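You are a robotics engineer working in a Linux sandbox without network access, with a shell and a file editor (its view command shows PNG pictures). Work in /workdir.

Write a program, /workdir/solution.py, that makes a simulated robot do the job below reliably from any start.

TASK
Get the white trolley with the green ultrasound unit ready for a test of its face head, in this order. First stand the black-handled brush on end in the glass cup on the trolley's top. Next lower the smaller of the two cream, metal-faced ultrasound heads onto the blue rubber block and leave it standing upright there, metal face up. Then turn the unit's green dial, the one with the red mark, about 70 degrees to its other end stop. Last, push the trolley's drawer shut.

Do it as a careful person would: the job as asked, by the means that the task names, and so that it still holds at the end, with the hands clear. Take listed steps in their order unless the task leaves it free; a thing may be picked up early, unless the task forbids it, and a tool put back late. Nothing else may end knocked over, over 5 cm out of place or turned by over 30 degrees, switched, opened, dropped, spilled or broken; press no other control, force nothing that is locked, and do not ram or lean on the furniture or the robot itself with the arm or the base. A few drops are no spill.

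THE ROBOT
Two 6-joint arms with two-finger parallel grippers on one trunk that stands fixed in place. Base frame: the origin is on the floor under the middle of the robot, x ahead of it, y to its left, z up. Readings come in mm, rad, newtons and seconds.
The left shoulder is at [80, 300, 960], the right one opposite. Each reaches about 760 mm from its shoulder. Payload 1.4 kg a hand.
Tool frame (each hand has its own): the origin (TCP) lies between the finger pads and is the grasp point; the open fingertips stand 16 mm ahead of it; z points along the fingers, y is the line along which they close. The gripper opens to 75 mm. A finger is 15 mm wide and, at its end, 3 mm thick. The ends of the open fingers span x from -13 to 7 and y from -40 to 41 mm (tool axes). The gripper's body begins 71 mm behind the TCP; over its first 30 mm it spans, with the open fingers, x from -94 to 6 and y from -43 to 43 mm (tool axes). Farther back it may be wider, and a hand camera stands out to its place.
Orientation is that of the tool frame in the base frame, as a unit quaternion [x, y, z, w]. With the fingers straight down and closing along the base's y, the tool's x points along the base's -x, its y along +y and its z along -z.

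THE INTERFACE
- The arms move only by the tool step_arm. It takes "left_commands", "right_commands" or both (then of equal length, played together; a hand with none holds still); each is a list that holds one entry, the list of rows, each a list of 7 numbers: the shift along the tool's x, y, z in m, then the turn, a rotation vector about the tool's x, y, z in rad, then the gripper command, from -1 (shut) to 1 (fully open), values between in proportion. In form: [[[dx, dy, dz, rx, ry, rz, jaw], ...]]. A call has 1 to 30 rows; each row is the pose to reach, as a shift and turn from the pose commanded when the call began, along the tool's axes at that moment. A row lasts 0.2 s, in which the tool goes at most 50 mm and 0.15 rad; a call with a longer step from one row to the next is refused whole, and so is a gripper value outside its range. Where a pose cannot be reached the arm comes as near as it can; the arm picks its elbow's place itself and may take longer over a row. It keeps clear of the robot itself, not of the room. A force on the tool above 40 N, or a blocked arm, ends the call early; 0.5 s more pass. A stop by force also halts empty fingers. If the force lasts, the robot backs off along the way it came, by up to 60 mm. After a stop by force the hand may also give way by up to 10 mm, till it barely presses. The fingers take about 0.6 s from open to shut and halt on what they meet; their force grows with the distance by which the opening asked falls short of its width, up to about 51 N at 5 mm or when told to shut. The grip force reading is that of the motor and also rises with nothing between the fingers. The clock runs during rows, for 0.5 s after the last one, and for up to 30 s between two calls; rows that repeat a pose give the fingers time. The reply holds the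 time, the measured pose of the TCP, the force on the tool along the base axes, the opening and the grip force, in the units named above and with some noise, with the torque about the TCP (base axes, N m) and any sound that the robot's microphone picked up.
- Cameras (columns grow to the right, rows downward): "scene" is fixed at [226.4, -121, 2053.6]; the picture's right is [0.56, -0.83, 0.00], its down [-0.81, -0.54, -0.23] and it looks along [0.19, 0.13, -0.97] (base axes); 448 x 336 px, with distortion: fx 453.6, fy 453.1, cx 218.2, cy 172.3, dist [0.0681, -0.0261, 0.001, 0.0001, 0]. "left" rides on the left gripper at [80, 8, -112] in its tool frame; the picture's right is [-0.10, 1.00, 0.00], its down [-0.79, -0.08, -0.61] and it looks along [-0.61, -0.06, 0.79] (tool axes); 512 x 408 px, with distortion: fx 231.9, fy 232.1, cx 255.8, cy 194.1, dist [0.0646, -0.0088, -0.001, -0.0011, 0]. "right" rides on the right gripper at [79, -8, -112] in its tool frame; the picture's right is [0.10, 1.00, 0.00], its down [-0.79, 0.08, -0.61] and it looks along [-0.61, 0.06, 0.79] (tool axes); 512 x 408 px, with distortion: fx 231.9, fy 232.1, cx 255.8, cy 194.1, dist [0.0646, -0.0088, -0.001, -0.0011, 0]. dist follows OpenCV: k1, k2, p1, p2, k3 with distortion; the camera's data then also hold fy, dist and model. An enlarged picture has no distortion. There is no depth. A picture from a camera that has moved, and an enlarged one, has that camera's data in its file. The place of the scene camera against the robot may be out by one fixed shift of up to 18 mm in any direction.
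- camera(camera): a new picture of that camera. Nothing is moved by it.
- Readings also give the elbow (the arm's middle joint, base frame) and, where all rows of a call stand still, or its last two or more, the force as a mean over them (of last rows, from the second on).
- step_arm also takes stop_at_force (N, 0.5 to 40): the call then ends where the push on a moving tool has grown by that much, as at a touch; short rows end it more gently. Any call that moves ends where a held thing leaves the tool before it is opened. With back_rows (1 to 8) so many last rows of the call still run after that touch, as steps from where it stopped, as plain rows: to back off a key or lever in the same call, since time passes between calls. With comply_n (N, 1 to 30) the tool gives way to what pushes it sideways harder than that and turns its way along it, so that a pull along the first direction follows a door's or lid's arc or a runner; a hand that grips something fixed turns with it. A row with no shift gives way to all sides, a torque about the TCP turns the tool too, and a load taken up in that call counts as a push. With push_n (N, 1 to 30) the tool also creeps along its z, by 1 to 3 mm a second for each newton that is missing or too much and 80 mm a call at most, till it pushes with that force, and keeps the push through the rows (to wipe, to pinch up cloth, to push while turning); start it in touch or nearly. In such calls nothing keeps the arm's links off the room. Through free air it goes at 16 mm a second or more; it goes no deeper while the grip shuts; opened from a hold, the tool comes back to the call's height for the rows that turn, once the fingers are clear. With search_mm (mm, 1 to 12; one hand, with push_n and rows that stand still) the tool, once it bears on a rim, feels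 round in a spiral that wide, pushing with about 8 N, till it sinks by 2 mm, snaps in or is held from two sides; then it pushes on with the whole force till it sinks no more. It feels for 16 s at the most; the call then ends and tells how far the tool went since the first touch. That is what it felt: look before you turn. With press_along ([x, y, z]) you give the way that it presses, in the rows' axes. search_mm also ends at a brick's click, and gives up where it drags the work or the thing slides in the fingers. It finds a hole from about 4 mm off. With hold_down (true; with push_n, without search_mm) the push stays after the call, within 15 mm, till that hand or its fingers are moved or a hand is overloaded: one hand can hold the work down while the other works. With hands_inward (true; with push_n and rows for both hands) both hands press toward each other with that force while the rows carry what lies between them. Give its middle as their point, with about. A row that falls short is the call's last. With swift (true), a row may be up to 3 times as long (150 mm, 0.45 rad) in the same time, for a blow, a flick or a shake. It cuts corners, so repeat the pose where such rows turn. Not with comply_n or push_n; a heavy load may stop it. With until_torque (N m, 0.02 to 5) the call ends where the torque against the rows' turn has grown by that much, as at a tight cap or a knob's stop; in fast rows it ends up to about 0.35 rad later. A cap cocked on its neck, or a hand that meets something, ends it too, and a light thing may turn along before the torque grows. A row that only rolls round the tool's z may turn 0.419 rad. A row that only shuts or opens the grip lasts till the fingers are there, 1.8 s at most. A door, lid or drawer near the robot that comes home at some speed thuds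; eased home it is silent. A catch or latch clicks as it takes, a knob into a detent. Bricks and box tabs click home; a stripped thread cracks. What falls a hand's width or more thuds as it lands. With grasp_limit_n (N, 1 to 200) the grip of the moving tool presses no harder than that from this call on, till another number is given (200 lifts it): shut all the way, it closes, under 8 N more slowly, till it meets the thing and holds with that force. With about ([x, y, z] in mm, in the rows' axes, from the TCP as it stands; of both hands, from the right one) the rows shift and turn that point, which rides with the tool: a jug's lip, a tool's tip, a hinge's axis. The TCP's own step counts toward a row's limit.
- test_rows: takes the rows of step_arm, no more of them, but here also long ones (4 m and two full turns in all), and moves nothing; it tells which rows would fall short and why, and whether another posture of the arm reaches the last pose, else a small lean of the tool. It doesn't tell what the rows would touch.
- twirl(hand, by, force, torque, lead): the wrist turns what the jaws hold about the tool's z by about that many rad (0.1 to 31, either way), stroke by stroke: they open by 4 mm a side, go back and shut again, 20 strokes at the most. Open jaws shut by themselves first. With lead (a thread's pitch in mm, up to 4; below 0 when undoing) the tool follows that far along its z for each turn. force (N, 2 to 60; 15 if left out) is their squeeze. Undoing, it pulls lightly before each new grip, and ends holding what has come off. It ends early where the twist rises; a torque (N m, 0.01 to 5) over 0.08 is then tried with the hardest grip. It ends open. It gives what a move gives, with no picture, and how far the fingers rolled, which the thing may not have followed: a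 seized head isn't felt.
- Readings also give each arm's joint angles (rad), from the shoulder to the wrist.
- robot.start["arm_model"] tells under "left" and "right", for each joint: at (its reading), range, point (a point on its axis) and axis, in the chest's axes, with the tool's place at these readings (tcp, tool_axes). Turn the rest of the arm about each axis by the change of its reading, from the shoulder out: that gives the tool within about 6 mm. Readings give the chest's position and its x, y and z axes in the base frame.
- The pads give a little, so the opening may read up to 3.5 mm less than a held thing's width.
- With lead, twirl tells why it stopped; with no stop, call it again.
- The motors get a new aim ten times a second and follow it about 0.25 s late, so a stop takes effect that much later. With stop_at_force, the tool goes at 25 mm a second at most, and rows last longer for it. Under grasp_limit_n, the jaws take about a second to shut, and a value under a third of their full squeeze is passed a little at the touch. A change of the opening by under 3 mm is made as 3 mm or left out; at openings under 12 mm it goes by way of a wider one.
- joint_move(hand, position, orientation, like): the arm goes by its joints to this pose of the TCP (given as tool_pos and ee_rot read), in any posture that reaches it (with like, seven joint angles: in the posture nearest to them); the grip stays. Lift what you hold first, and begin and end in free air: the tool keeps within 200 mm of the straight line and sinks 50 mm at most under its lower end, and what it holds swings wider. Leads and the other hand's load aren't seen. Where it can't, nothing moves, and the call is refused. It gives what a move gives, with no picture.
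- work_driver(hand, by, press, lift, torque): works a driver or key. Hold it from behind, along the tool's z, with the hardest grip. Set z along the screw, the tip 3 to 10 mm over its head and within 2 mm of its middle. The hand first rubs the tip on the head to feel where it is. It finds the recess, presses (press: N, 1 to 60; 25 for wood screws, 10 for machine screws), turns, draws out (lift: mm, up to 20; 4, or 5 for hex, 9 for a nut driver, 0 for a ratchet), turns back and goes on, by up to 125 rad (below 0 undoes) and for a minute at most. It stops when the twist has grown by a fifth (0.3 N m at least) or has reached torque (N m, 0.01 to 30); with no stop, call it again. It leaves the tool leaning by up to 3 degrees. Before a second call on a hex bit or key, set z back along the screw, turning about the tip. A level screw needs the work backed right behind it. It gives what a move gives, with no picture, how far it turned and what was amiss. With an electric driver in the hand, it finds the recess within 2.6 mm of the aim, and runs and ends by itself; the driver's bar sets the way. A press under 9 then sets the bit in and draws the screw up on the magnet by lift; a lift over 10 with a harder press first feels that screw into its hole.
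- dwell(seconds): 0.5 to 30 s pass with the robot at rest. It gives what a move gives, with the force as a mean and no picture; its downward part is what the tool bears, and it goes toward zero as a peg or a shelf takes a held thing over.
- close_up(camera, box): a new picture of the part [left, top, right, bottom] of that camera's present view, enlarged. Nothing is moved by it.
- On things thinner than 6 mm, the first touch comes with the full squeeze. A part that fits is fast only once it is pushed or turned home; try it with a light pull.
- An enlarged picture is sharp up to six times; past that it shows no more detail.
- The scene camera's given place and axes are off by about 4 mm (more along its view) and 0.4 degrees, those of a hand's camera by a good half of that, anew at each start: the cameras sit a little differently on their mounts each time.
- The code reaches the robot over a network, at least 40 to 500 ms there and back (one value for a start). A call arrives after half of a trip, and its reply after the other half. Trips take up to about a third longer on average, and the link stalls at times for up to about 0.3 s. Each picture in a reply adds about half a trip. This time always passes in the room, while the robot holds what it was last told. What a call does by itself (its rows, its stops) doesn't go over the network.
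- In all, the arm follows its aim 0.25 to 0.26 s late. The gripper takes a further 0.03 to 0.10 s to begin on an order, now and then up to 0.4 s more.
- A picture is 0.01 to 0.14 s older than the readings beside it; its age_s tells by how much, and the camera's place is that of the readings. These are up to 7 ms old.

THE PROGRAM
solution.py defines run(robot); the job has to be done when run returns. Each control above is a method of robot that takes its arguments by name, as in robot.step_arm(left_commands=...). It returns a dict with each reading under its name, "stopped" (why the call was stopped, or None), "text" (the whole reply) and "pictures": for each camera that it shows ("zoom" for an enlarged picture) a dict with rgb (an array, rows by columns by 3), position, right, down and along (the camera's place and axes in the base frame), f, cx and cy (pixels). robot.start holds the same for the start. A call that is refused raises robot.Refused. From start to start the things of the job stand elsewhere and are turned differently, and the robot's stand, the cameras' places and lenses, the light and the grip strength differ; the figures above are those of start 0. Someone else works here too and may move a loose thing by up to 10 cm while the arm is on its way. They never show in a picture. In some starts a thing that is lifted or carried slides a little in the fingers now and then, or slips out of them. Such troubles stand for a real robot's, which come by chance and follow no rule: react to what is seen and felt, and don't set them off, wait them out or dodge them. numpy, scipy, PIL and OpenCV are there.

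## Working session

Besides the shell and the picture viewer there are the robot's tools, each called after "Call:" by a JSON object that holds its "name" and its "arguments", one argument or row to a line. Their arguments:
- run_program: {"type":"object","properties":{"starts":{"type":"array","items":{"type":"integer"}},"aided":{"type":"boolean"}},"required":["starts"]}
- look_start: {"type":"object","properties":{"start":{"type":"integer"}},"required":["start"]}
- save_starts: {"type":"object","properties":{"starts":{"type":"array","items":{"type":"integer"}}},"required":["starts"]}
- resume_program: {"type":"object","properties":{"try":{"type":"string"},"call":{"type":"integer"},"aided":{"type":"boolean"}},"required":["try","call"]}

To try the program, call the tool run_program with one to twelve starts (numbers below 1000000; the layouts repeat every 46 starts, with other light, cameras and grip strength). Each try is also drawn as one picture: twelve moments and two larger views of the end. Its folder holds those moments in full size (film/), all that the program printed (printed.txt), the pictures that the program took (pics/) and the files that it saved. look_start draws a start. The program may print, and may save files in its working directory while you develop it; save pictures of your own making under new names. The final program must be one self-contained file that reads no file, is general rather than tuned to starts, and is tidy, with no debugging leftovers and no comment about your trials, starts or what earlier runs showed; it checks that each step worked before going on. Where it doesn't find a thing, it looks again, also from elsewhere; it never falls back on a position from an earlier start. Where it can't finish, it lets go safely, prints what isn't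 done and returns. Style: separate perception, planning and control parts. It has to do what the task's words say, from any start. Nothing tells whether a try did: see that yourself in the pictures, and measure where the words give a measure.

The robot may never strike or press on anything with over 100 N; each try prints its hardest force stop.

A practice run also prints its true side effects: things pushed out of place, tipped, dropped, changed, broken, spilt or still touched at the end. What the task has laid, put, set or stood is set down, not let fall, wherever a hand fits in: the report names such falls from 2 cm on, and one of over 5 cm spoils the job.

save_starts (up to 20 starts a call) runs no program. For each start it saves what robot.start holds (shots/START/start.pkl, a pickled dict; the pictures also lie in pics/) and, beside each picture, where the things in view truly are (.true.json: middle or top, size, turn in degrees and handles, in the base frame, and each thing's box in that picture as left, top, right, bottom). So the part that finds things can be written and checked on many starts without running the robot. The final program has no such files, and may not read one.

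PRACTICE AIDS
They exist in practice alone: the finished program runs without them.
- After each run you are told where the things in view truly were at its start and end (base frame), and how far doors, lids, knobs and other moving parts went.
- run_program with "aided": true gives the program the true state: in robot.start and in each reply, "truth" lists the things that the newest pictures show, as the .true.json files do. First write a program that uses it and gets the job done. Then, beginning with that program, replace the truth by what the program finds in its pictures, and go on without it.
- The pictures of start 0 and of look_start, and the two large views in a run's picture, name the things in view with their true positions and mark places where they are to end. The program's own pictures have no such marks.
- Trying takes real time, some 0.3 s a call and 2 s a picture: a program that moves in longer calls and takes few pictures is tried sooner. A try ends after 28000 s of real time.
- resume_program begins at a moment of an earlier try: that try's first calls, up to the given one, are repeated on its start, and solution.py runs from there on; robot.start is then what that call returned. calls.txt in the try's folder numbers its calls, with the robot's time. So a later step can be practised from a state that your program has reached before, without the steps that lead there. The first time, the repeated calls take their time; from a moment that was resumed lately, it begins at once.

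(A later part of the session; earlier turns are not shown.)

```bash
cd /workdir && cat src/6_control.py src/4_things.py
```

```text
# ======================================================================================================================
# Control
# ======================================================================================================================

class Trouble(Exception):
    """A step can't be finished."""


class Setback(Exception):
    """An attempt at a step went wrong; another may follow."""


Hold = namedtuple('Hold', 'name pose way_back opening')
WIDTHS = {'brush': (4, 14), 'head': (26, 54), 'dial': (16, 26)}


class Hand:
    """Moves one arm along true joint angles, allowing for what its readings miss and for its friction."""
    FRICTION = np.array([0.2, 0.5, 0.48, 0.34, 0.38, 0.3]) * DEG
    ROW = np.array([0.14] * 3 + [46.] * 3)

    def __init__(self, robot, side, readings):
        self.robot, self.side, self.readings, self.arm = robot, side, readings, Arm(side)
        self.calibration, self.hold, self.clicks = None, None, 0
        self.way, self.trim, self.opening, self.moves = np.zeros(6), np.zeros(6), OPEN, 0
        self.aim, self.aim_known = self.read(), False

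    def read_tool(self):
        turn = Rotation.from_quat(self.readings[self.side + '_ee_rot']).as_matrix()
        return pose(turn, self.readings[self.side + '_tool_pos'])

    def read(self):
        return self.arm.solve(self.read_tool())[0]

    def width(self):
        return self.readings[self.side + '_grip_width']

    def force(self):
        return length(self.readings[self.side + '_wrist_force'])

    def has_hold(self):
        return bool(self.hold) and WIDTHS[self.hold.name][0] < self.width() < WIDTHS[self.hold.name][1]

    def joints(self):
        return self.read() + self.calibration.bias(self.side, self.read(), self.way)

    def tool(self):
        return inverse(self.calibration.trolley()) @ self.arm.tool(self.joints())

    def command(self, q, way):
        """The aim that brings the arm to rest at true angles q when it arrives moving that way."""
        read = q - self.calibration.bias(self.side, q - self.calibration.offsets(self.side), way)
        return np.clip(read + self.FRICTION * way + self.trim, self.arm.low + 0.005, self.arm.high - 0.005)

    def play(self, aims, **options):
        """Sends aims as rows. A stop or a row that falls short is a setback."""
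        for first in range(0, len(aims), 30):
            steps = inverse(self.arm.tool(self.aim)) @ self.arm.tool(np.array(aims[first:first + 30]))
            jaw = np.full(len(steps), 2 * self.opening / OPEN - 1)
            rows = np.c_[steps[:, :3, 3] / 1000, Rotation.from_matrix(steps[:, :3, :3]).as_rotvec(), jaw]
            try:
                reply = self.robot.step_arm(**{self.side + '_commands': [rows.tolist()]}, **options)
            except self.robot.Refused as refusal:
                self.lose_aim(refusal)
            self.readings.update(reply)
            self.aim, self.moves = aims[first:first + 30][-1], self.moves + 1
            self.clicks += 'click' in str(reply.get('heard'))
            short = 'out of reach' in reply['text']
            if reply['stopped'] or short and np.abs(rows[:, :6]).max() > 1e-6:
                self.lose_aim(reply['stopped'] or 'a pose was out of its reach')
            self.aim_known &= not short

    def lose_aim(self, why):
        self.aim, self.aim_known, self.trim = self.read(), False, np.zeros(6)
        raise Setback(f'the {self.side} arm was stopped: {why}')

    def rows(self, aims, pace):
        """Rows along a fine line of aims, eased in and out; pace 1 is the fastest that a row allows."""
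        tools = self.arm.tool(aims)
        steps = difference(tools[1:], tools[:-1]) / self.ROW
        effort = np.max([length(steps[:, :3]), length(steps[:, 3:]), np.abs(np.diff(aims, axis=0)).max(1) / 0.16], 0)
        done = np.r_[0, np.cumsum(effort + 1e-9)]
        count = int(done[-1] / pace) + 3
        speed = np.minimum(np.minimum(np.arange(count) + 1, count - np.arange(count)) / 2, 1)
        return list(np.stack([np.interp(np.cumsum(speed) / speed.sum() * done[-1], done, a) for a in aims.T], 1))

    def follow(self, waypoints, pace, corners=False, **options):
        """Moves through true joint waypoints, slowing down at each if they are corners."""
        rows, before, aim = [], self.joints(), self.aim
        for leg in np.reshape(waypoints, (-1, 1, 6)) if corners else [waypoints]:
            points = np.r_[[before], leg]
            fine = np.concatenate([np.linspace(a, b, int(np.abs(b - a).max() / 0.01) + 3)[1:]
                                   for a, b in zip(points, points[1:])])
            ways = []
            for q in fine:
                self.way, before = np.clip(self.way + (q - before) / (0.1 * DEG), -1, 1), q
                ways.append(self.way)
            aims = self.command(fine, np.array(ways))
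            rows += self.rows(np.concatenate([np.linspace(aim, aims[0], 5), aims]), pace)
            aim = aims[-1]
        self.play(rows + [aim], **options)

    def travel(self, route, pace):
        """Moves along a route through free air."""
        self.trim = np.zeros(6)
        self.follow(route[1:], pace, corners=True)
        if length(difference(self.arm.tool(self.joints()), self.arm.tool(route[-1]))[3:]) > 30:
            self.lose_aim('it did not arrive')

    def settle(self, q, tolerance):
        """Corrects the aim until the tool is at true angles q."""
        for _ in range(3):
            miss = difference(self.arm.tool(q), self.arm.tool(self.joints()))
            if length(miss[3:]) < tolerance and length(miss[:3]) < tolerance * 0.6 * DEG:
                break
            error = q - self.joints()
            way = np.where(np.abs(error) > 0.06 * DEG, np.sign(error), self.way)
            self.trim = np.clip(self.trim + np.where(way == self.way, 0.9, 0.3) * error, -3 * DEG, 3 * DEG)
            self.way = way
            self.play(self.rows(np.linspace(self.aim, self.command(q, way), 5), 0.5))

    def line(self, goal, pace, tolerance=None, **options):
        """Moves the tool straight to a pose in the trolley's frame, or through several."""
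        stops = np.concatenate([[self.tool()], np.reshape(goal, (-1, 4, 4))])
        tools = np.concatenate([slide(a, b, 8)[1:] for a, b in zip(stops, stops[1:])])
        q, bend = self.arm.solve(self.calibration.trolley() @ tools)
        if bend.min() < -0.02 or np.abs(np.diff(np.r_[[self.joints()], q], axis=0)).max() > 0.5:
            raise Setback(f'the {self.side} arm cannot go straight there')
        self.follow(q, pace, **options)
        if tolerance:
            self.settle(q[-1], tolerance)

    def grip(self, opening, force=None):
        self.opening = opening
        self.play([self.aim] * 3, **({'grasp_limit_n': force} if force else {}))
        return self.width()

    def rise(self):
        """From the start: up and back, away from whatever is under the fingers."""
        tool = self.read_tool()
        self.play(self.rows(self.arm.solve(slide(tool, shift(x=-80, z=130) @ tool, 20))[0], 0.6))

    def swing_out(self):
        """From there: aside, out of the scene camera's view of the work."""
        self.play(self.rows(np.linspace(self.aim, self.arm.rest, 40), 0.6))

    def restate_aim(self):
        """Gives the arm its present aim as an absolute pose, since rows count from the aim."""
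        if not self.aim_known:
            tool = self.arm.tool(self.aim)
            try:
                self.readings.update(self.robot.joint_move(
                    hand=self.side, position=tool[:3, 3].tolist(),
                    orientation=Rotation.from_matrix(tool[:3, :3]).as_quat().tolist(),
                    like=list(self.readings[self.side + '_joint angles'])))
            except self.robot.Refused:
                return
            self.aim_known, self.moves = True, self.moves + 1

    def body(self, forearm_only):
        """The balls that make up the arm, in the trolley's frame."""
        parts = LINK_BALLS + ([] if forearm_only else [np.r_[PALM_BALLS, finger_balls(self.width())]])
        return self.arm.balls(self.joints(), parts, inverse(self.calibration.trolley()))


class Eyes:
    """Takes pictures, keeps the calibration up with them and turns them into views."""

    def __init__(self, robot, hands, rng):
        self.robot, self.hands, self.rng = robot, hands, rng
        self.lenses = robot.start['pictures']
        self.mounts = {side: inverse(hand.read_tool()) @ given_pose(self.lenses[side]) for side, hand in hands.items()}
        self.mounts['scene'] = given_pose(self.lenses['scene'])
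        self.calibration, self.placed, self.white, self.aligned = None, {}, {}, dict.fromkeys(self.mounts, 0)

    def state(self, name):
        return (None, None) if name == 'scene' else (self.hands[name].read(), self.hands[name].way)

    def window(self, name, camera, point, span):
        """The box of the camera's picture that holds all within span of a point; None if the point is outside."""
        lens, local = self.lenses[name], carry(inverse(camera), [point])[0]
        size, slope = np.array(lens['rgb'].shape[1::-1]), local[:2] / max(local[Z], 1)
        bent = 1 + np.polyval(np.r_[lens.get('dist', [0, 0])[1::-1], 0], min(slope @ slope, 3))
        middle = slope * bent * lens['f'] + (lens['cx'], lens['cy'])
        if local[Z] < 40 or (np.abs(middle - size / 2) > size * 0.62).any():
            return None
        half = size * np.clip(span * lens['f'] / local[Z] / size[1] * np.hypot(1, length(slope)), 1 / 12, 0.5)
        middle = np.clip(middle, half, size - half)
        return np.r_[middle - half, middle + half].round().astype(int).tolist()

    def shoot(self, name, box=None):
        box = box or [0, 0, *self.lenses[name]['rgb'].shape[1::-1]]
        return Picture(self.robot.close_up(camera=name, box=box)['pictures']['zoom'])

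    def mask(self, name, picture, camera):
        """Marks what the robot itself hides."""
        picture.conceal(camera, np.concatenate([hand.body(side == name) for side, hand in self.hands.items()]))
        if name != 'scene':
            finger = np.array(FINGER_HULL) + (0, self.hands[name].width() / 2, 0)
            picture.conceal(self.calibration.mount(name), NO_BALLS, [PALM_HULL, finger, finger * (1, -1, 1)])

    def use(self, trolley):
        self.calibration = Calibration(trolley, {side: hand.arm for side, hand in self.hands.items()}, self.mounts)
        for hand in self.hands.values():
            hand.calibration = self.calibration

    def fit(self, name, picture):
        """Aligns a picture with the trolley; a good fit adds to the calibration."""
        guess, doubt = self.calibration.predict(name, *self.state(name))
        self.mask(name, picture, guess)
        camera, information, count, share = align(picture, guess, doubt, self.rng)
        good = count > 25 and share > 0.42
        if good:
            self.calibration.add(name, *self.state(name), camera, information)
            self.aligned[name] += 1
        return (camera if good else guess), count * good

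    def find_trolley(self):
        wide, found = self.shoot('scene'), []
        for trolley in guess_trolley(wide):
            self.use(trolley)
            wide.cover[:] = 1e4
            camera, count = self.fit('scene', wide)
            found.append((count, self.calibration.trolley()))
        count, trolley = max(found, key=lambda entry: entry[0], default=(0, None))
        if count:
            self.use(trolley)
            camera = self.calibration.predict('scene')[0]
            picture = self.shoot('scene', self.window('scene', camera, (0, 130, 900), 360))
            camera, _ = self.fit('scene', picture)
            self.placed['scene'], self.white['scene'] = (0, camera), View(picture, camera).white
        return count > 0

    def view(self, name, point, span):
        """A fresh view of the surroundings of a point, or None if this camera isn't turned there."""
        moves = 0 if name == 'scene' else self.hands[name].moves
        box = self.window(name, self.calibration.predict(name, *self.state(name))[0], point, span)
        if box is None:
            return None
        if self.placed.get(name, [None])[0] != moves:
            picture = self.shoot(name)
            camera, count = self.fit(name, picture)
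            if not self.aligned[name]:
                return None
            view = View(picture, camera, self.white.get(name))
            self.placed[name], self.white[name] = (moves, camera), view.white
            if box[2] - box[0] > 0.6 * picture.size[0]:
                return view
        picture, camera = self.shoot(name, box), self.placed[name][1]
        self.mask(name, picture, camera)
        return View(picture, camera, self.white[name])

    def views(self, point, span, names=('left', 'right', 'scene')):
        return [view for view in (self.view(name, point, span) for name in names) if view]


# ======================================================================================================================
# Perception: the things, found by matching coloured shapes
# ======================================================================================================================

def ramp(value, none, full):
    return np.clip((value - none) / (full - none), 0, 1)


class View:
    """A picture whose camera pose is known, read as how well each pixel fits each named tint."""

    def __init__(self, picture, camera, white=None):
        picture.pose, self.picture, self.eye = camera, picture, camera[:3, 3]
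        self.rays = picture.rays(np.dstack(np.meshgrid(*[np.arange(n) for n in picture.size])), camera)
        entry = ray_entry(self.eye, self.rays, SOLIDS)
        solid, depth = entry.argmin(-1), entry.min(-1)
        shown = depth < picture.cover
        self.depth = np.minimum(picture.cover, depth).astype(np.float32)
        self.before_unit = (shown & (solid == 0)).astype(np.float32)
        pale = picture.colour[shown & (solid >= 1) & (solid <= 4)]
        if white is None or len(pale) > 2000:
            pale = pale if len(pale) > 100 else picture.colour.reshape(-1, 3)
            white = np.median(pale[pale[:, 0] >= np.percentile(pale[:, 0], 60)], 0)
        self.white, self.tints = white, {}

    def behind(self, boxes):
        """The same view, with what lies behind these boxes left out."""
        view = copy.copy(self)
        if len(boxes):
            view.depth = np.minimum(self.depth, ray_entry(self.eye, self.rays, boxes).min(-1)).astype(np.float32)
        return view

    def tint(self, name):
        if name not in self.tints:
            light, green, blue = np.moveaxis(self.picture.colour - self.white, 2, 0)
            tinged = ramp(green, .025, .06)
            self.tints[name] = {
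                'plain': lambda: (1 - tinged) * ramp(np.abs(blue + .02), .2, .1) * ramp(light, -1.2, -.8),
                'sage': lambda: tinged * ramp(np.abs(blue), .2, .1),
                'blue': lambda: ramp(blue, .12, .26),
                'amber': lambda: ramp(blue, -.1, -.2) * ramp(green, -.035, -.01) * ramp(light, -.2, -.4),
                'clear': lambda: 1 - self.tint('amber'),
                'gold': lambda: ramp(blue, -.15, -.32) * ramp(green, .025, .055),
                'hair': lambda: ramp(blue, -.06, -.14) * ramp(light, -.8, -.5),
                'dark': lambda: ramp(self.hollows(light), .15, .55) * (1 - tinged) * ramp(blue, -.45, -.25),
                'black': lambda: ramp(light, -.5, -1.),
                'pale': lambda: 1 - self.tint('black'),
                'bottle': lambda: ramp(green, .06, .14),
                'red': lambda: ramp(blue, -.15, -.4) * ramp(green, .12, .04)}[name]().astype(np.float32)
        return self.tints[name]

    def hollows(self, light):
        """How much darker each pixel is than its surroundings, for things up to a finger wide."""
        near = np.percentile(self.depth[self.depth > 0], 10)
        size = int(np.clip(26 * self.picture.f / near, 7, 90)) | 1
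        return cv2.morphologyEx(light, cv2.MORPH_BLACKHAT, np.ones((size, size), np.uint8))

    def compare(self, patches, poses, most):
        """Per pose and patch: area that faces the camera, area in view, area of the right tint, and evidence."""
        eyes, sums = carry(inverse(poses), [self.eye]), []
        for name, points, normals, area in patches:
            stride = max(round(sum(len(patch[1]) for patch in patches) / most), 1)
            points, normals = points[::stride], normals[::stride]
            pixels, depth = self.picture.project(points, inverse(poses) @ self.picture.pose)
            front = np.maximum((normals * unit(eyes - points)).sum(-1), 0) * area * stride
            shown = front * (sample(self.depth, pixels, False) > depth - 6) * (depth > 20)
            right = shown * sample(self.tint(name), pixels)
            telling = 1.
            if name in ('sage', 'plain'):
                before_unit = sample(self.before_unit, pixels)
                telling = 1 - before_unit if name == 'sage' else before_unit
            sums.append([front.sum(-1), shown.sum(-1), right.sum(-1), (right * (1 + telling) - shown).sum(-1)])
        return np.array(sums)

    def trace(self, outline, poses):
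        """Per pose: the length of the outline in view, and how much of it has an edge of the picture along it."""
        points, tangents, lengths = outline.seen_from(carry(inverse(poses), [self.eye]))
        cameras = inverse(poses) @ self.picture.pose
        pixels, depth = self.picture.project(points, cameras)
        across = unit(self.picture.project(points + tangents, cameras)[0] - pixels)[..., ::-1] * (1, -1)
        for side in (-3.5, 3.5):
            lengths = lengths * (sample(self.depth, pixels + side * across, False) > depth - 8) * (depth > 20)
        sharp = 0
        for gap in (1, 3):
            inner, outer = (sample(self.picture.colour, pixels + side * across) for side in (-gap, gap))
            step = length((inner - outer) * np.float32([1, 3, 1.5]))
            sharp = sharp + step / (step + 0.12) / 2
        return np.array([lengths.sum(-1), (lengths * sharp).sum(-1)])

    def evidence(self, shape, poses, most):
        total = self.compare(shape.patches, poses, most)[:, 3].sum(0)
        return total + np.array([-9, 30]) @ self.trace(shape.outline, poses) if shape.outline else total


class Match:
    """The pose of a shape that best explains some views, out of a family of poses."""

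    def __init__(self, views, shape, place, candidates, steps, rng, reluctance=0.):
        def evidence(values, most):
            parts = np.array_split(values, len(values) * (most + 400) // 400000 + 1)
            found = [weights @ [view.evidence(shape, place(*part.T), most) for view in views] for part in parts]
            return np.concatenate(found) - reluctance * length(values / steps)

        middle = place(*candidates.T)[:, :3, 3].mean(0)
        weights = np.array([1 / (1 + (length(view.eye - middle) / 350) ** 2) for view in views])
        scores, results = evidence(candidates, 250), []
        for _ in range(3):
            values = candidates[scores.argmax()]
            scores[(np.abs(candidates - values) < 3.5 * np.array(steps)).all(1)] = -np.inf
            spread = np.diag(np.square(steps, dtype=float))
            for _ in range(2 + 2 * len(steps)):
                tries = rng.multivariate_normal(values, spread, 30 * len(steps) + 10)
                better = tries[np.argsort(-evidence(tries, 1000))[:2 * len(steps) + 3]] - values
                values, spread = values + better.mean(0), 0.3 * spread + 0.7 * better.T @ better / len(better)
            results.append((evidence(values[None], 5000)[0], values))
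        self.score, self.values = max(results, key=lambda result: result[0])
        self.pose = place(*self.values)
        sums = np.array([view.compare(shape.patches, self.pose[None], 5000)[..., 0] for view in views])
        tints = np.array([patch[0] for patch in shape.patches])
        front, shown, right = np.stack([sums[:, tints == name, :3].sum(1) for name in dict.fromkeys(tints)], 1).T
        self.shown = (shown / (front + 1e-6)).max(1)
        self.fit = right @ weights / (shown @ weights + 1e-6)
        if shape.outline:
            shown, sharp = np.array([view.trace(shape.outline, self.pose[None])[:, 0] for view in views]).T
            self.shown = np.r_[self.shown, shown.max() / 400]
            self.fit = np.r_[self.fit, sharp @ weights / (shown @ weights + 1e-6)]

    def sure(self, shown, fit):
        """Whether enough of each tint and of the outline is in view, and enough of that looks right."""
        return bool((self.shown >= shown).all() and (self.fit >= fit).all())


def standing(x, y, yaw=0., z=TOP):
    return shift(x, y, z) @ spin(Z, yaw)


def free_spots(step, radius):
    """Places on the trolley's top, beside or before the unit, for the middle of a thing."""
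    spots = grid(np.arange(BOARD[0], BOARD[1], step), np.arange(BOARD[2], BOARD[3], step))
    return spots[(spots[:, X] < UNIT[0] - radius) | (spots[:, Y] < UNIT[2] - radius)]


def find_head(views, rng, z=TOP):
    return Match(views, HEAD, lambda x, y: standing(x, y, 0., z), free_spots(5, 15), (4, 4), rng)


def find_fallen_head(views, rng):
    def place(x, y, yaw):
        return shift(x, y, ground(y) + 21.5) @ spin(Z, yaw) @ spin(Y, 85.6 * DEG) @ shift(z=-80)

    spots = np.r_[free_spots(12, 15), grid(np.arange(-220, 221, 12), np.arange(-176, -16, 12))]
    candidates = np.concatenate([np.c_[spots, np.full(len(spots), yaw * DEG)] for yaw in range(0, 360, 15)])
    return Match(views, HEAD, place, candidates, (6, 6, 8 * DEG), rng)


def find_cup(views, rng):
    return Match(views, CUP, standing, free_spots(8, 25), (6, 6), rng)


def find_block(views, rng):
    spots = free_spots(10, 35)
    candidates = np.concatenate([np.c_[spots, np.full(len(spots), yaw * DEG)] for yaw in (-30, 0, 30)])
    return Match(views, BLOCK, standing, candidates, (7, 7, 10 * DEG), rng)


def lying_brush(x, y, yaw):
    """The brush with its ferrule over a point and its bristles pointing that way."""
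    z = ground(y - (FERRULE - BRUSH_LENGTH / 2) * np.sin(yaw)) + 5
    return shift(x, y, z) @ spin(Z, yaw) @ spin(Y, np.pi / 2) @ shift(z=-FERRULE)


def gold_rays(view):
    """Rays from the camera to the largest golden patches."""
    _, _, stats, middles = cv2.connectedComponentsWithStats((view.tint('gold') > .5).astype(np.uint8))
    largest = 1 + np.argsort(-stats[1:, cv2.CC_STAT_AREA])[:8]
    return view.picture.rays(middles[largest], view.picture.pose)


def find_lying_brush(views, rng):
    spots = [view.eye + ray * (z + 5 - view.eye[Z]) / ray[Z]
             for view in views for ray in gold_rays(view) if ray[Z] < 0 for z in (TOP, TRAY)]
    spots = [spot for spot in spots if spot[Z] > TOP or spot[Y] < 25] or [(0, 0)]
    candidates = np.array([(*spot[:2], yaw * DEG) for spot in spots for yaw in range(0, 360, 2)])
    return Match(views, BRUSH, lying_brush, candidates, (3, 3, 2 * DEG), rng)


def find_held(views, shape, tool, held, rng):
    """A thing between the fingers, which may have slid along the pads and pivoted on them."""
    def place(x, y, z, turn):
        return tool @ shift(x, y, z + 8) @ spin(Y, turn) @ shift(z=-8) @ held

    candidates = grid(np.arange(-24, 25, 4), [0], np.arange(-8, 25, 4), np.arange(-30, 31, 3) * DEG)
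    return Match(views, shape, place, candidates, (3, 1, 3, 2 * DEG), rng, 25)


def find_standing_brush(views, cup, bristles_down, rng):
    """The brush with one end on the cup's floor."""
    def place(x, y, lean_x, lean_y):
        return cup @ shift(x, y, CUP_FLOOR + 2) @ spin(Y, lean_x) @ spin(X, -lean_y) @ brush_end(bristles_down)

    leans = grid(*[np.arange(-36, 37, 3) * DEG] * 2)
    candidates = np.concatenate([np.c_[-k * unit(leans), leans] for k in (10, 22)])
    return Match(views, BRUSH, place, candidates, (4, 4, 2 * DEG, 2 * DEG), rng)


def brush_end(bristles_down):
    """The brush's frame moved to the end that goes into the cup."""
    return shift(z=BRUSH_LENGTH) @ spin(X, np.pi) if bristles_down else np.eye(4)


def on_front(point, turn=0.):
    """A frame on the trolley's front: z toward the viewer, y up and then turned clockwise."""
    return pose(place=point) @ spin(X, np.pi / 2) @ spin(Z, -turn)


def find_dial(views, rng):
    return Match(views, DIAL_KNOB, lambda x, z, turn: on_front(DIAL + vectors(x, 0, z), turn),
                 grid((-2, 0, 2), (-2, 0, 2), np.arange(-60, 61, 5) * DEG), (1, 1, 5 * DEG), rng)


def find_drawer(views, rng):
    return Match(views, DRAWER_KNOB, lambda out: on_front(KNOB - vectors(0, out, 0)),
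                 grid(np.arange(-6, DRAWER_TRAVEL, 2)), [2], rng)
```

```bash
cd /workdir && cat mk.sh build.py inject.py lg.sh; cat harness.py | head -120; ./mk.sh; wc -l solution.py
```

```text
#!/bin/bash
# usage: mk.sh mode...  -> solution.py with harness and the given self-made mishaps
python build.py harness.py
if [ $# -gt 0 ]; then echo "_MODES = '$*'.split()" >> solution.py; cat inject.py >> solution.py; fi
import glob,sys
def text(): return ''.join(open(f).read() for f in sorted(glob.glob('/workdir/src/*.py'))).rstrip()+'\n'
if __name__=='__main__':
    t=text(); open('/workdir/core.py','w').write(t)
    if len(sys.argv)>1: open('/workdir/solution.py','w').write(t+''.join('\n\n'+open(f).read() for f in sys.argv[1:] if f!='clean'))
    print(len(t.splitlines()),'lines; longest',max(map(len,t.splitlines())))
# ---------------- dev only: self-made mishaps, to test the recoveries
_done = set()
def _once(k):
    if k in _done or k not in _MODES: return False
    _done.add(k); _log('INJECT', k); return True
def _let_go(job, hand):
    hand.grip(min(hand.width() + 20, 75)); hand.line(hand.tool() @ shift(z=-25), .3); hand.grip(0); job.check_hold(hand)
_pb = Job.pinch_brush
def _pinch(job, hand, pick):
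    _pb(job, hand, pick)
    if _once('drawer'):
        b = hand.tool() @ hand.hold.pose @ shift(z=87)
        hand.line(shift(y=-60 - b[Y, 3]) @ hand.tool(), .3); _let_go(job, hand)
    if _once('carry'):
        hand.line(shift(z=40, y=15) @ hand.tool(), .3); _let_go(job, hand)
Job.pinch_brush = _pinch
_tb = Job.take_brush
def _take(job):
    if _once('under'):
        b = job.locate('brush')
        plan, hand = job.choose('brush', [plan_brush_drag(p, b) for p in job.planners(0)])
        job.start_on(hand, plan, 0); hand.line(plan.tools[1], .25, 2)
        dy = 60 - carry(b, [(0, 0, 87)])[0, Y]
        hand.line(shift(y=-25) @ plan.tools[2], .2); hand.line(shift(y=-25, z=-11) @ plan.tools[2], .2)
        hand.line(shift(y=dy - 11, z=-11) @ plan.tools[2], .12); hand.line(plan.tools[0], .3)
    return _tb(job)
Job.take_brush = _take
_hp = Job.head_path
_cnt = [0]
def _head_path(job, hand):
    _cnt[0] += 1
    if _cnt[0] == 2 and _once('head'): _let_go(job, hand)
    if _cnt[0] == 2 and _once('topple'):
        h = hand.tool() @ hand.hold.pose
        goal = shift(h[0, 3] + 10, 18, 775) @ spin(Y, 24 * DEG) @ pose(h[:3, :3]) @ inverse(hand.hold.pose)
        hand.line(goal, .3); _let_go(job, hand)
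    return _hp(job, hand)
Job.head_path = _head_path
#!/bin/bash
# usage: lg.sh run_dir from to
awk -v a=${2:-0} -v b=${3:-9999} '{n=substr($1,2)+0} n>=a && n<=b' runs/$1/log.txt | grep -v "   pic " | sed -e 's/  */ /g' -e 's/\[ /[/g' -e 's/ \]/]/g' | cut -c1-${4:-170}
# ---------------- development harness (not part of the final program)
import pickle, sys, time, traceback
np.set_printoptions(precision=1, suppress=True, linewidth=200)
_LOG = open('log.txt', 'w'); _REC = []; _S = dict(n=0, truth={}, job=None, pics=0)
_NAMES = {'mask brush': 'brush', 'stick cup': 'cup', 'face ultrasound head': 'head', 'test block': 'block'}
def _log(*a):
    print('[%d]' % _S['n'], *a, file=_LOG, flush=True)
def _short(v):
    if isinstance(v, Plan): return 'Plan(c%.1f clr%.0f p%s z%s)' % (v.cost, v.clearance, v.tools[-1][:3, 3], v.tools[-1][:3, 2] * 100)
    if isinstance(v, Move): return 'Move(c%.1f %s %s %s)' % (v.cost, v.side, _short(v.pick), _short(v.place))
    if isinstance(v, Match): return 'Match(v%s z%.0f s%s f%s e%.0f)' % (np.round(v.values, 2).tolist(), v.pose[2, 3], (v.shown * 100).astype(int), (v.fit * 100).astype(int), v.score)
    if isinstance(v, tuple): return '(' + ', '.join(_short(x) for x in v) + ')'
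    if isinstance(v, np.ndarray) and v.shape == (4, 4): return 'T%s' % v[:3, 3]
    if isinstance(v, np.ndarray) and v.size > 8: return 'array%s' % (v.shape,)
    if isinstance(v, float): return '%.2f' % v
    return str(v)[:150]
def _truth(reply):
    for t in reply.get('truth') or []:
        if t['name'] == 'white trolley drawer' and 'F' not in _S:
            v = -unit(t['axis']); _S['F'] = pose(np.stack([[v[1], -v[0], 0], v, UP], 1), np.r_[np.array(t['centre'][:2]) + v[:2] * (t['now'] - 100), 0])
    for t in reply.get('truth') or []:
        if 'F' not in _S: break
        if t['name'] in _NAMES:
            val = (tuple(carry(inverse(_S['F']), [t['centre']])[0].round().astype(int).tolist()), round(t.get('yaw', 0) - np.arctan2(_S['F'][1, 0], _S['F'][0, 0]) / DEG), t.get('tilt'))
        elif 'now' in t: val = t['now']
        else: continue
        if _S['truth'].get(t['name']) != val: _log('      TRUE', t['name'], val)
        _S['truth'][t['name']] = val
class _Proxy:
    def __init__(self, robot):
        self._r = robot; self.start = robot.start; self.Refused = robot.Refused; _REC.append(('start', {}, robot.start)); _truth(robot.start)
    def __getattr__(self, name):
        def call(**kw):
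            try: r = getattr(self._r, name)(**kw)
            except self.Refused as e:
                _log('REFUSED', name, e); raise
            _S['n'] += 1
            if name == 'close_up':
                _S['pics'] += 1; _log('   pic', _S['pics'], kw['camera'], kw['box'])
            elif r.get('stopped') or r.get('heard') or 'out of reach' in r.get('text', ''): _log('   REPLY', r.get('stopped'), r.get('heard'), [l for l in r['text'].splitlines() if 'out of reach' in l])
            _REC.append((name, kw, {k: v for k, v in r.items()})); _truth(r)
            return r
        return call
def _trace(owner, name, after=None):
    f = owner[name] if isinstance(owner, dict) else getattr(owner, name)
    def g(*a, **k):
        t0 = time.time(); r = f(*a, **k)
        _log(name, after(r, *a, **k) if after else _short(r), '%.1fs' % (time.time() - t0) if time.time() - t0 > 2 else '')
        return r
    if isinstance(owner, dict): owner[name] = g
    else: setattr(owner, name, g)
    return g
def _at(h, goal=None):
    T = h.tool(); e = '' if goal is None else 'miss %s %s' % (difference(T, goal)[3:], difference(T, goal)[:3] / DEG)
    return '%s at %s %s w%.1f F%s' % (h.side, T[:3, 3], e, h.width(), np.array(h.readings[h.side + '_wrist_force']))
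for _n in [n for n in list(globals()) if n.startswith('find_') or n in ('plan_brush_shift', 'plan_head', 'plan_dial', 'plan_drawer', 'plan_view', 'plan_drawer_pull', 'plan_brush_drag', 'plan_dial_rub')]:
    _g = _trace(globals(), _n)
    for _k, _v in list(globals().get('LOOKS', {}).items()):
        _v.finders[:] = [_g if _f.__name__ == _n else _f for _f in _v.finders]
_trace(Hand, 'line', lambda r, h, goal, *a, **k: _at(h, np.reshape(goal, (-1, 4, 4))[-1]))
_trace(Hand, 'settle', lambda r, h, q, *a: _at(h, inverse(h.calibration.trolley()) @ h.arm.tool(q)) + ' trim %s' % (h.trim / DEG))
_trace(Hand, 'grip', lambda r, h, *a, **k: '%s ' % (a,) + _at(h))
_trace(Job, 'travel', lambda r, j, h, q, *a, **k: _at(h, inverse(h.calibration.trolley()) @ h.arm.tool(q)) + ' dq %s' % ((h.joints() - q) / DEG * h.way))
_trace(Job, 'review_head', lambda r, j, h: 'off %.1f lean %.1f' % (r[0], r[1] / DEG))
_trace(Job, 'pinch_brush', lambda r, j, h, p: 'bd%d %s' % (j.bristles_down, _short(p)))
_align = align
def align(picture, guess, doubt, rng):
    r = _align(picture, guess, doubt, rng); e = difference(r[0], guess); _log('   align n%d f%.2f' % r[2:], e[:3] / DEG, e[3:]); return r
_run = run
def run(robot):
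    import builtins
    _print = builtins.print
    def both(*a, **k):
        if 'file' not in k: _log('PRINT', *a)
        _print(*a, **k)
    globals()['print'] = both
    t0 = time.time()
    try: _run(_Proxy(robot))
    except Exception: both(traceback.format_exc()[-900:])
    both('calls', _S['n'], 'pics', _S['pics'], '%.0fs' % (time.time() - t0))
    pickle.dump(_REC, open('rec.pkl', 'wb'))
1991 lines; longest 120
2074 solution.py
```

Call:
{"name": "run_program", "arguments": {
  "starts": [19,24],
  "aided": true
}}

```text
start 19: the program ran to its end; ended at 399 s after 198 calls; force stops 0; side effects: none; picture: runs/017_start19/film.png
truly, at the start (base frame, mm): mask brush middle [697.0, 275.0, 770.0], turned 0.0 degrees; stick cup middle [410.0, 465.0, 810.0], turned -90.0 degrees; face ultrasound head middle [542.0, 278.0, 834.0], turned 23.0 degrees; test block middle [420.0, 360.0, 783.0], turned -90.0 degrees; ultrasound unit head dial middle [820.0, 314.0, 853.0], turned to 0.0 degrees (shut 0.0, open 70.0); white trolley drawer middle [650.0, 264.0, 671.0], slid to 100.0 (shut 0.0, open 270.0); eye shield middle [479.0, 324.0, 654.0], turned -4.0 degrees; eye shield middle [481.0, 256.0, 654.0], turned 4.0 degrees; lip wands box middle [415.0, 560.0, 796.0], turned 0.0 degrees; ultrasound unit start button middle [695.0, 323.0, 857.0], slid to -0.0 (shut 0.0, open 2.0); body ultrasound head middle [535.0, 510.0, 1106.0], turned -90.0 degrees; gel pad sachet middle [634.0, 259.0, 651.0], turned -1.0 degrees; ultrasound unit middle [695.0, 455.0, 979.0], turned 0.0 degrees; skin prep bottle middle [405.0, 375.0, 481.0], turned -42.0 degrees
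truly, at the end (base frame, mm): mask brush middle [392.0, 473.0, 848.0], turned -47.0 degrees; stick cup middle [410.0, 465.0, 810.0], turned -90.0 degrees; face ultrasound head middle [420.0, 352.0, 870.0], turned 23.0 degrees; test block middle [420.0, 360.0, 783.0], turned -90.0 degrees; ultrasound unit head dial middle [820.0, 314.0, 853.0], turned to 0.2 degrees (shut 0.0, open 70.0); white trolley drawer middle [650.0, 264.0, 671.0], slid to 100.0 (shut 0.0, open 270.0); body ultrasound head middle [535.0, 510.0, 1106.0], turned -90.0 degrees; lip wands box middle [415.0, 560.0, 796.0], turned 0.0 degrees; ultrasound unit power button middle [555.0, 323.0, 857.0], slid to -0.0 (shut 0.0, open 2.0); eye shield middle [480.0, 396.0, 654.0], turned 3.0 degrees
truly, parts that move: ultrasound unit head dial turns from 0 (shut) to 70 (open) degrees: 0 at the start, 0 to 0.2 on the way, 0.2 at the end; white trolley drawer slides from 0 (shut) to 270 (open) mm: 100 at the start, 100 to 100 on the way, 100 at the end; ultrasound unit start button slides from 0 (shut) to 2 (open) mm: -0 at the start, -0 to -0 on the way, -0 at the end; ultrasound unit power button slides from 0 (shut) to 2 (open) mm: -0 at the start, -0 to -0 on the way, -0 at the end
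Setback: the brush has been moved
Setback: the brush has been moved
Setback: the brush is not where it was
Setback: the brush is not where it was
Setback: the brush is not where it was
Setback: the brush has been moved
Setback: the brush has been moved
Stopped: the dial is out of reach. Not done: turn the dial; shut the drawer
calls 198 pics 110 622s

start 24: the program ran to its end; ended at 199 s after 79 calls; force stops 0; side effects: none; picture: runs/017_start24/film.png
truly, at the start (base frame, mm): mask brush middle [640.0, 275.0, 770.0], turned 6.0 degrees; stick cup middle [425.0, 459.0, 810.0], turned 180.0 degrees; face ultrasound head middle [460.0, 275.0, 834.0], turned -90.0 degrees; test block middle [420.0, 360.0, 783.0], turned -90.0 degrees; ultrasound unit head dial middle [820.0, 314.0, 853.0], turned to 0.0 degrees (shut 0.0, open 70.0); white trolley drawer middle [650.0, 264.0, 671.0], slid to 100.0 (shut 0.0, open 270.0); ultrasound unit power button middle [555.0, 323.0, 857.0], slid to -0.0 (shut 0.0, open 2.0); eye shield middle [479.0, 324.0, 654.0], turned -4.0 degrees; eye shield middle [481.0, 256.0, 654.0], turned 4.0 degrees; lip wands box middle [415.0, 560.0, 796.0], turned 0.0 degrees; ultrasound unit start button middle [695.0, 323.0, 857.0], slid to -0.0 (shut 0.0, open 2.0); body ultrasound head middle [535.0, 510.0, 1106.0], turned -90.0 degrees; gel pad sachet middle [634.0, 259.0, 651.0], turned -1.0 degrees; gel pad sachet middle [635.0, 394.0, 651.0], turned -1.0 degrees; ultrasound unit middle [695.0, 455.0, 979.0], turned 0.0 degrees; skin prep bottle middle [405.0, 375.0, 481.0], turned -42.0 degrees
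truly, at the end (base frame, mm): mask brush middle [729.0, 299.0, 770.0], turned 7.0 degrees; stick cup middle [425.0, 459.0, 810.0], turned 180.0 degrees; face ultrasound head middle [460.0, 275.0, 834.0], turned -90.0 degrees; test block middle [420.0, 360.0, 783.0], turned -90.0 degrees; ultrasound unit head dial middle [820.0, 314.0, 853.0], turned to 0.0 degrees (shut 0.0, open 70.0); white trolley drawer middle [650.0, 264.0, 671.0], slid to 100.0 (shut 0.0, open 270.0); body ultrasound head middle [535.0, 510.0, 1106.0], turned -90.0 degrees; lip wands box middle [415.0, 560.0, 796.0], turned 0.0 degrees; ultrasound unit power button middle [555.0, 323.0, 857.0], slid to -0.0 (shut 0.0, open 2.0); eye shield middle [480.0, 396.0, 654.0], turned 3.0 degrees; ultrasound unit middle [695.0, 455.0, 979.0], turned 0.0 degrees; eye shield middle [479.0, 324.0, 654.0], turned -4.0 degrees
truly, parts that move: ultrasound unit head dial turns from 0 (shut) to 70 (open) degrees: 0 at the start, 0 to 0 on the way, 0 at the end; white trolley drawer slides from 0 (shut) to 270 (open) mm: 100 at the start, 100 to 100 on the way, 100 at the end; ultrasound unit power button slides from 0 (shut) to 2 (open) mm: -0 at the start, -0 to -0 on the way, -0 at the end; ultrasound unit start button slides from 0 (shut) to 2 (open) mm: -0 at the start, -0 to -0 on the way, -0 at the end
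Setback: the brush has been moved
Setback: the left arm cannot go straight there
Setback: the left arm cannot go straight there
Setback: the left arm cannot go straight there
Setback: the left arm cannot go straight there
Setback: the left arm cannot go straight there
Setback: the left arm cannot go straight there
Setback: the left arm cannot go straight there
Stopped: no attempt worked. Not done: stand the brush in the cup; set the face head on the block; turn the dial; shut the drawer
calls 79 pics 38 337s
```

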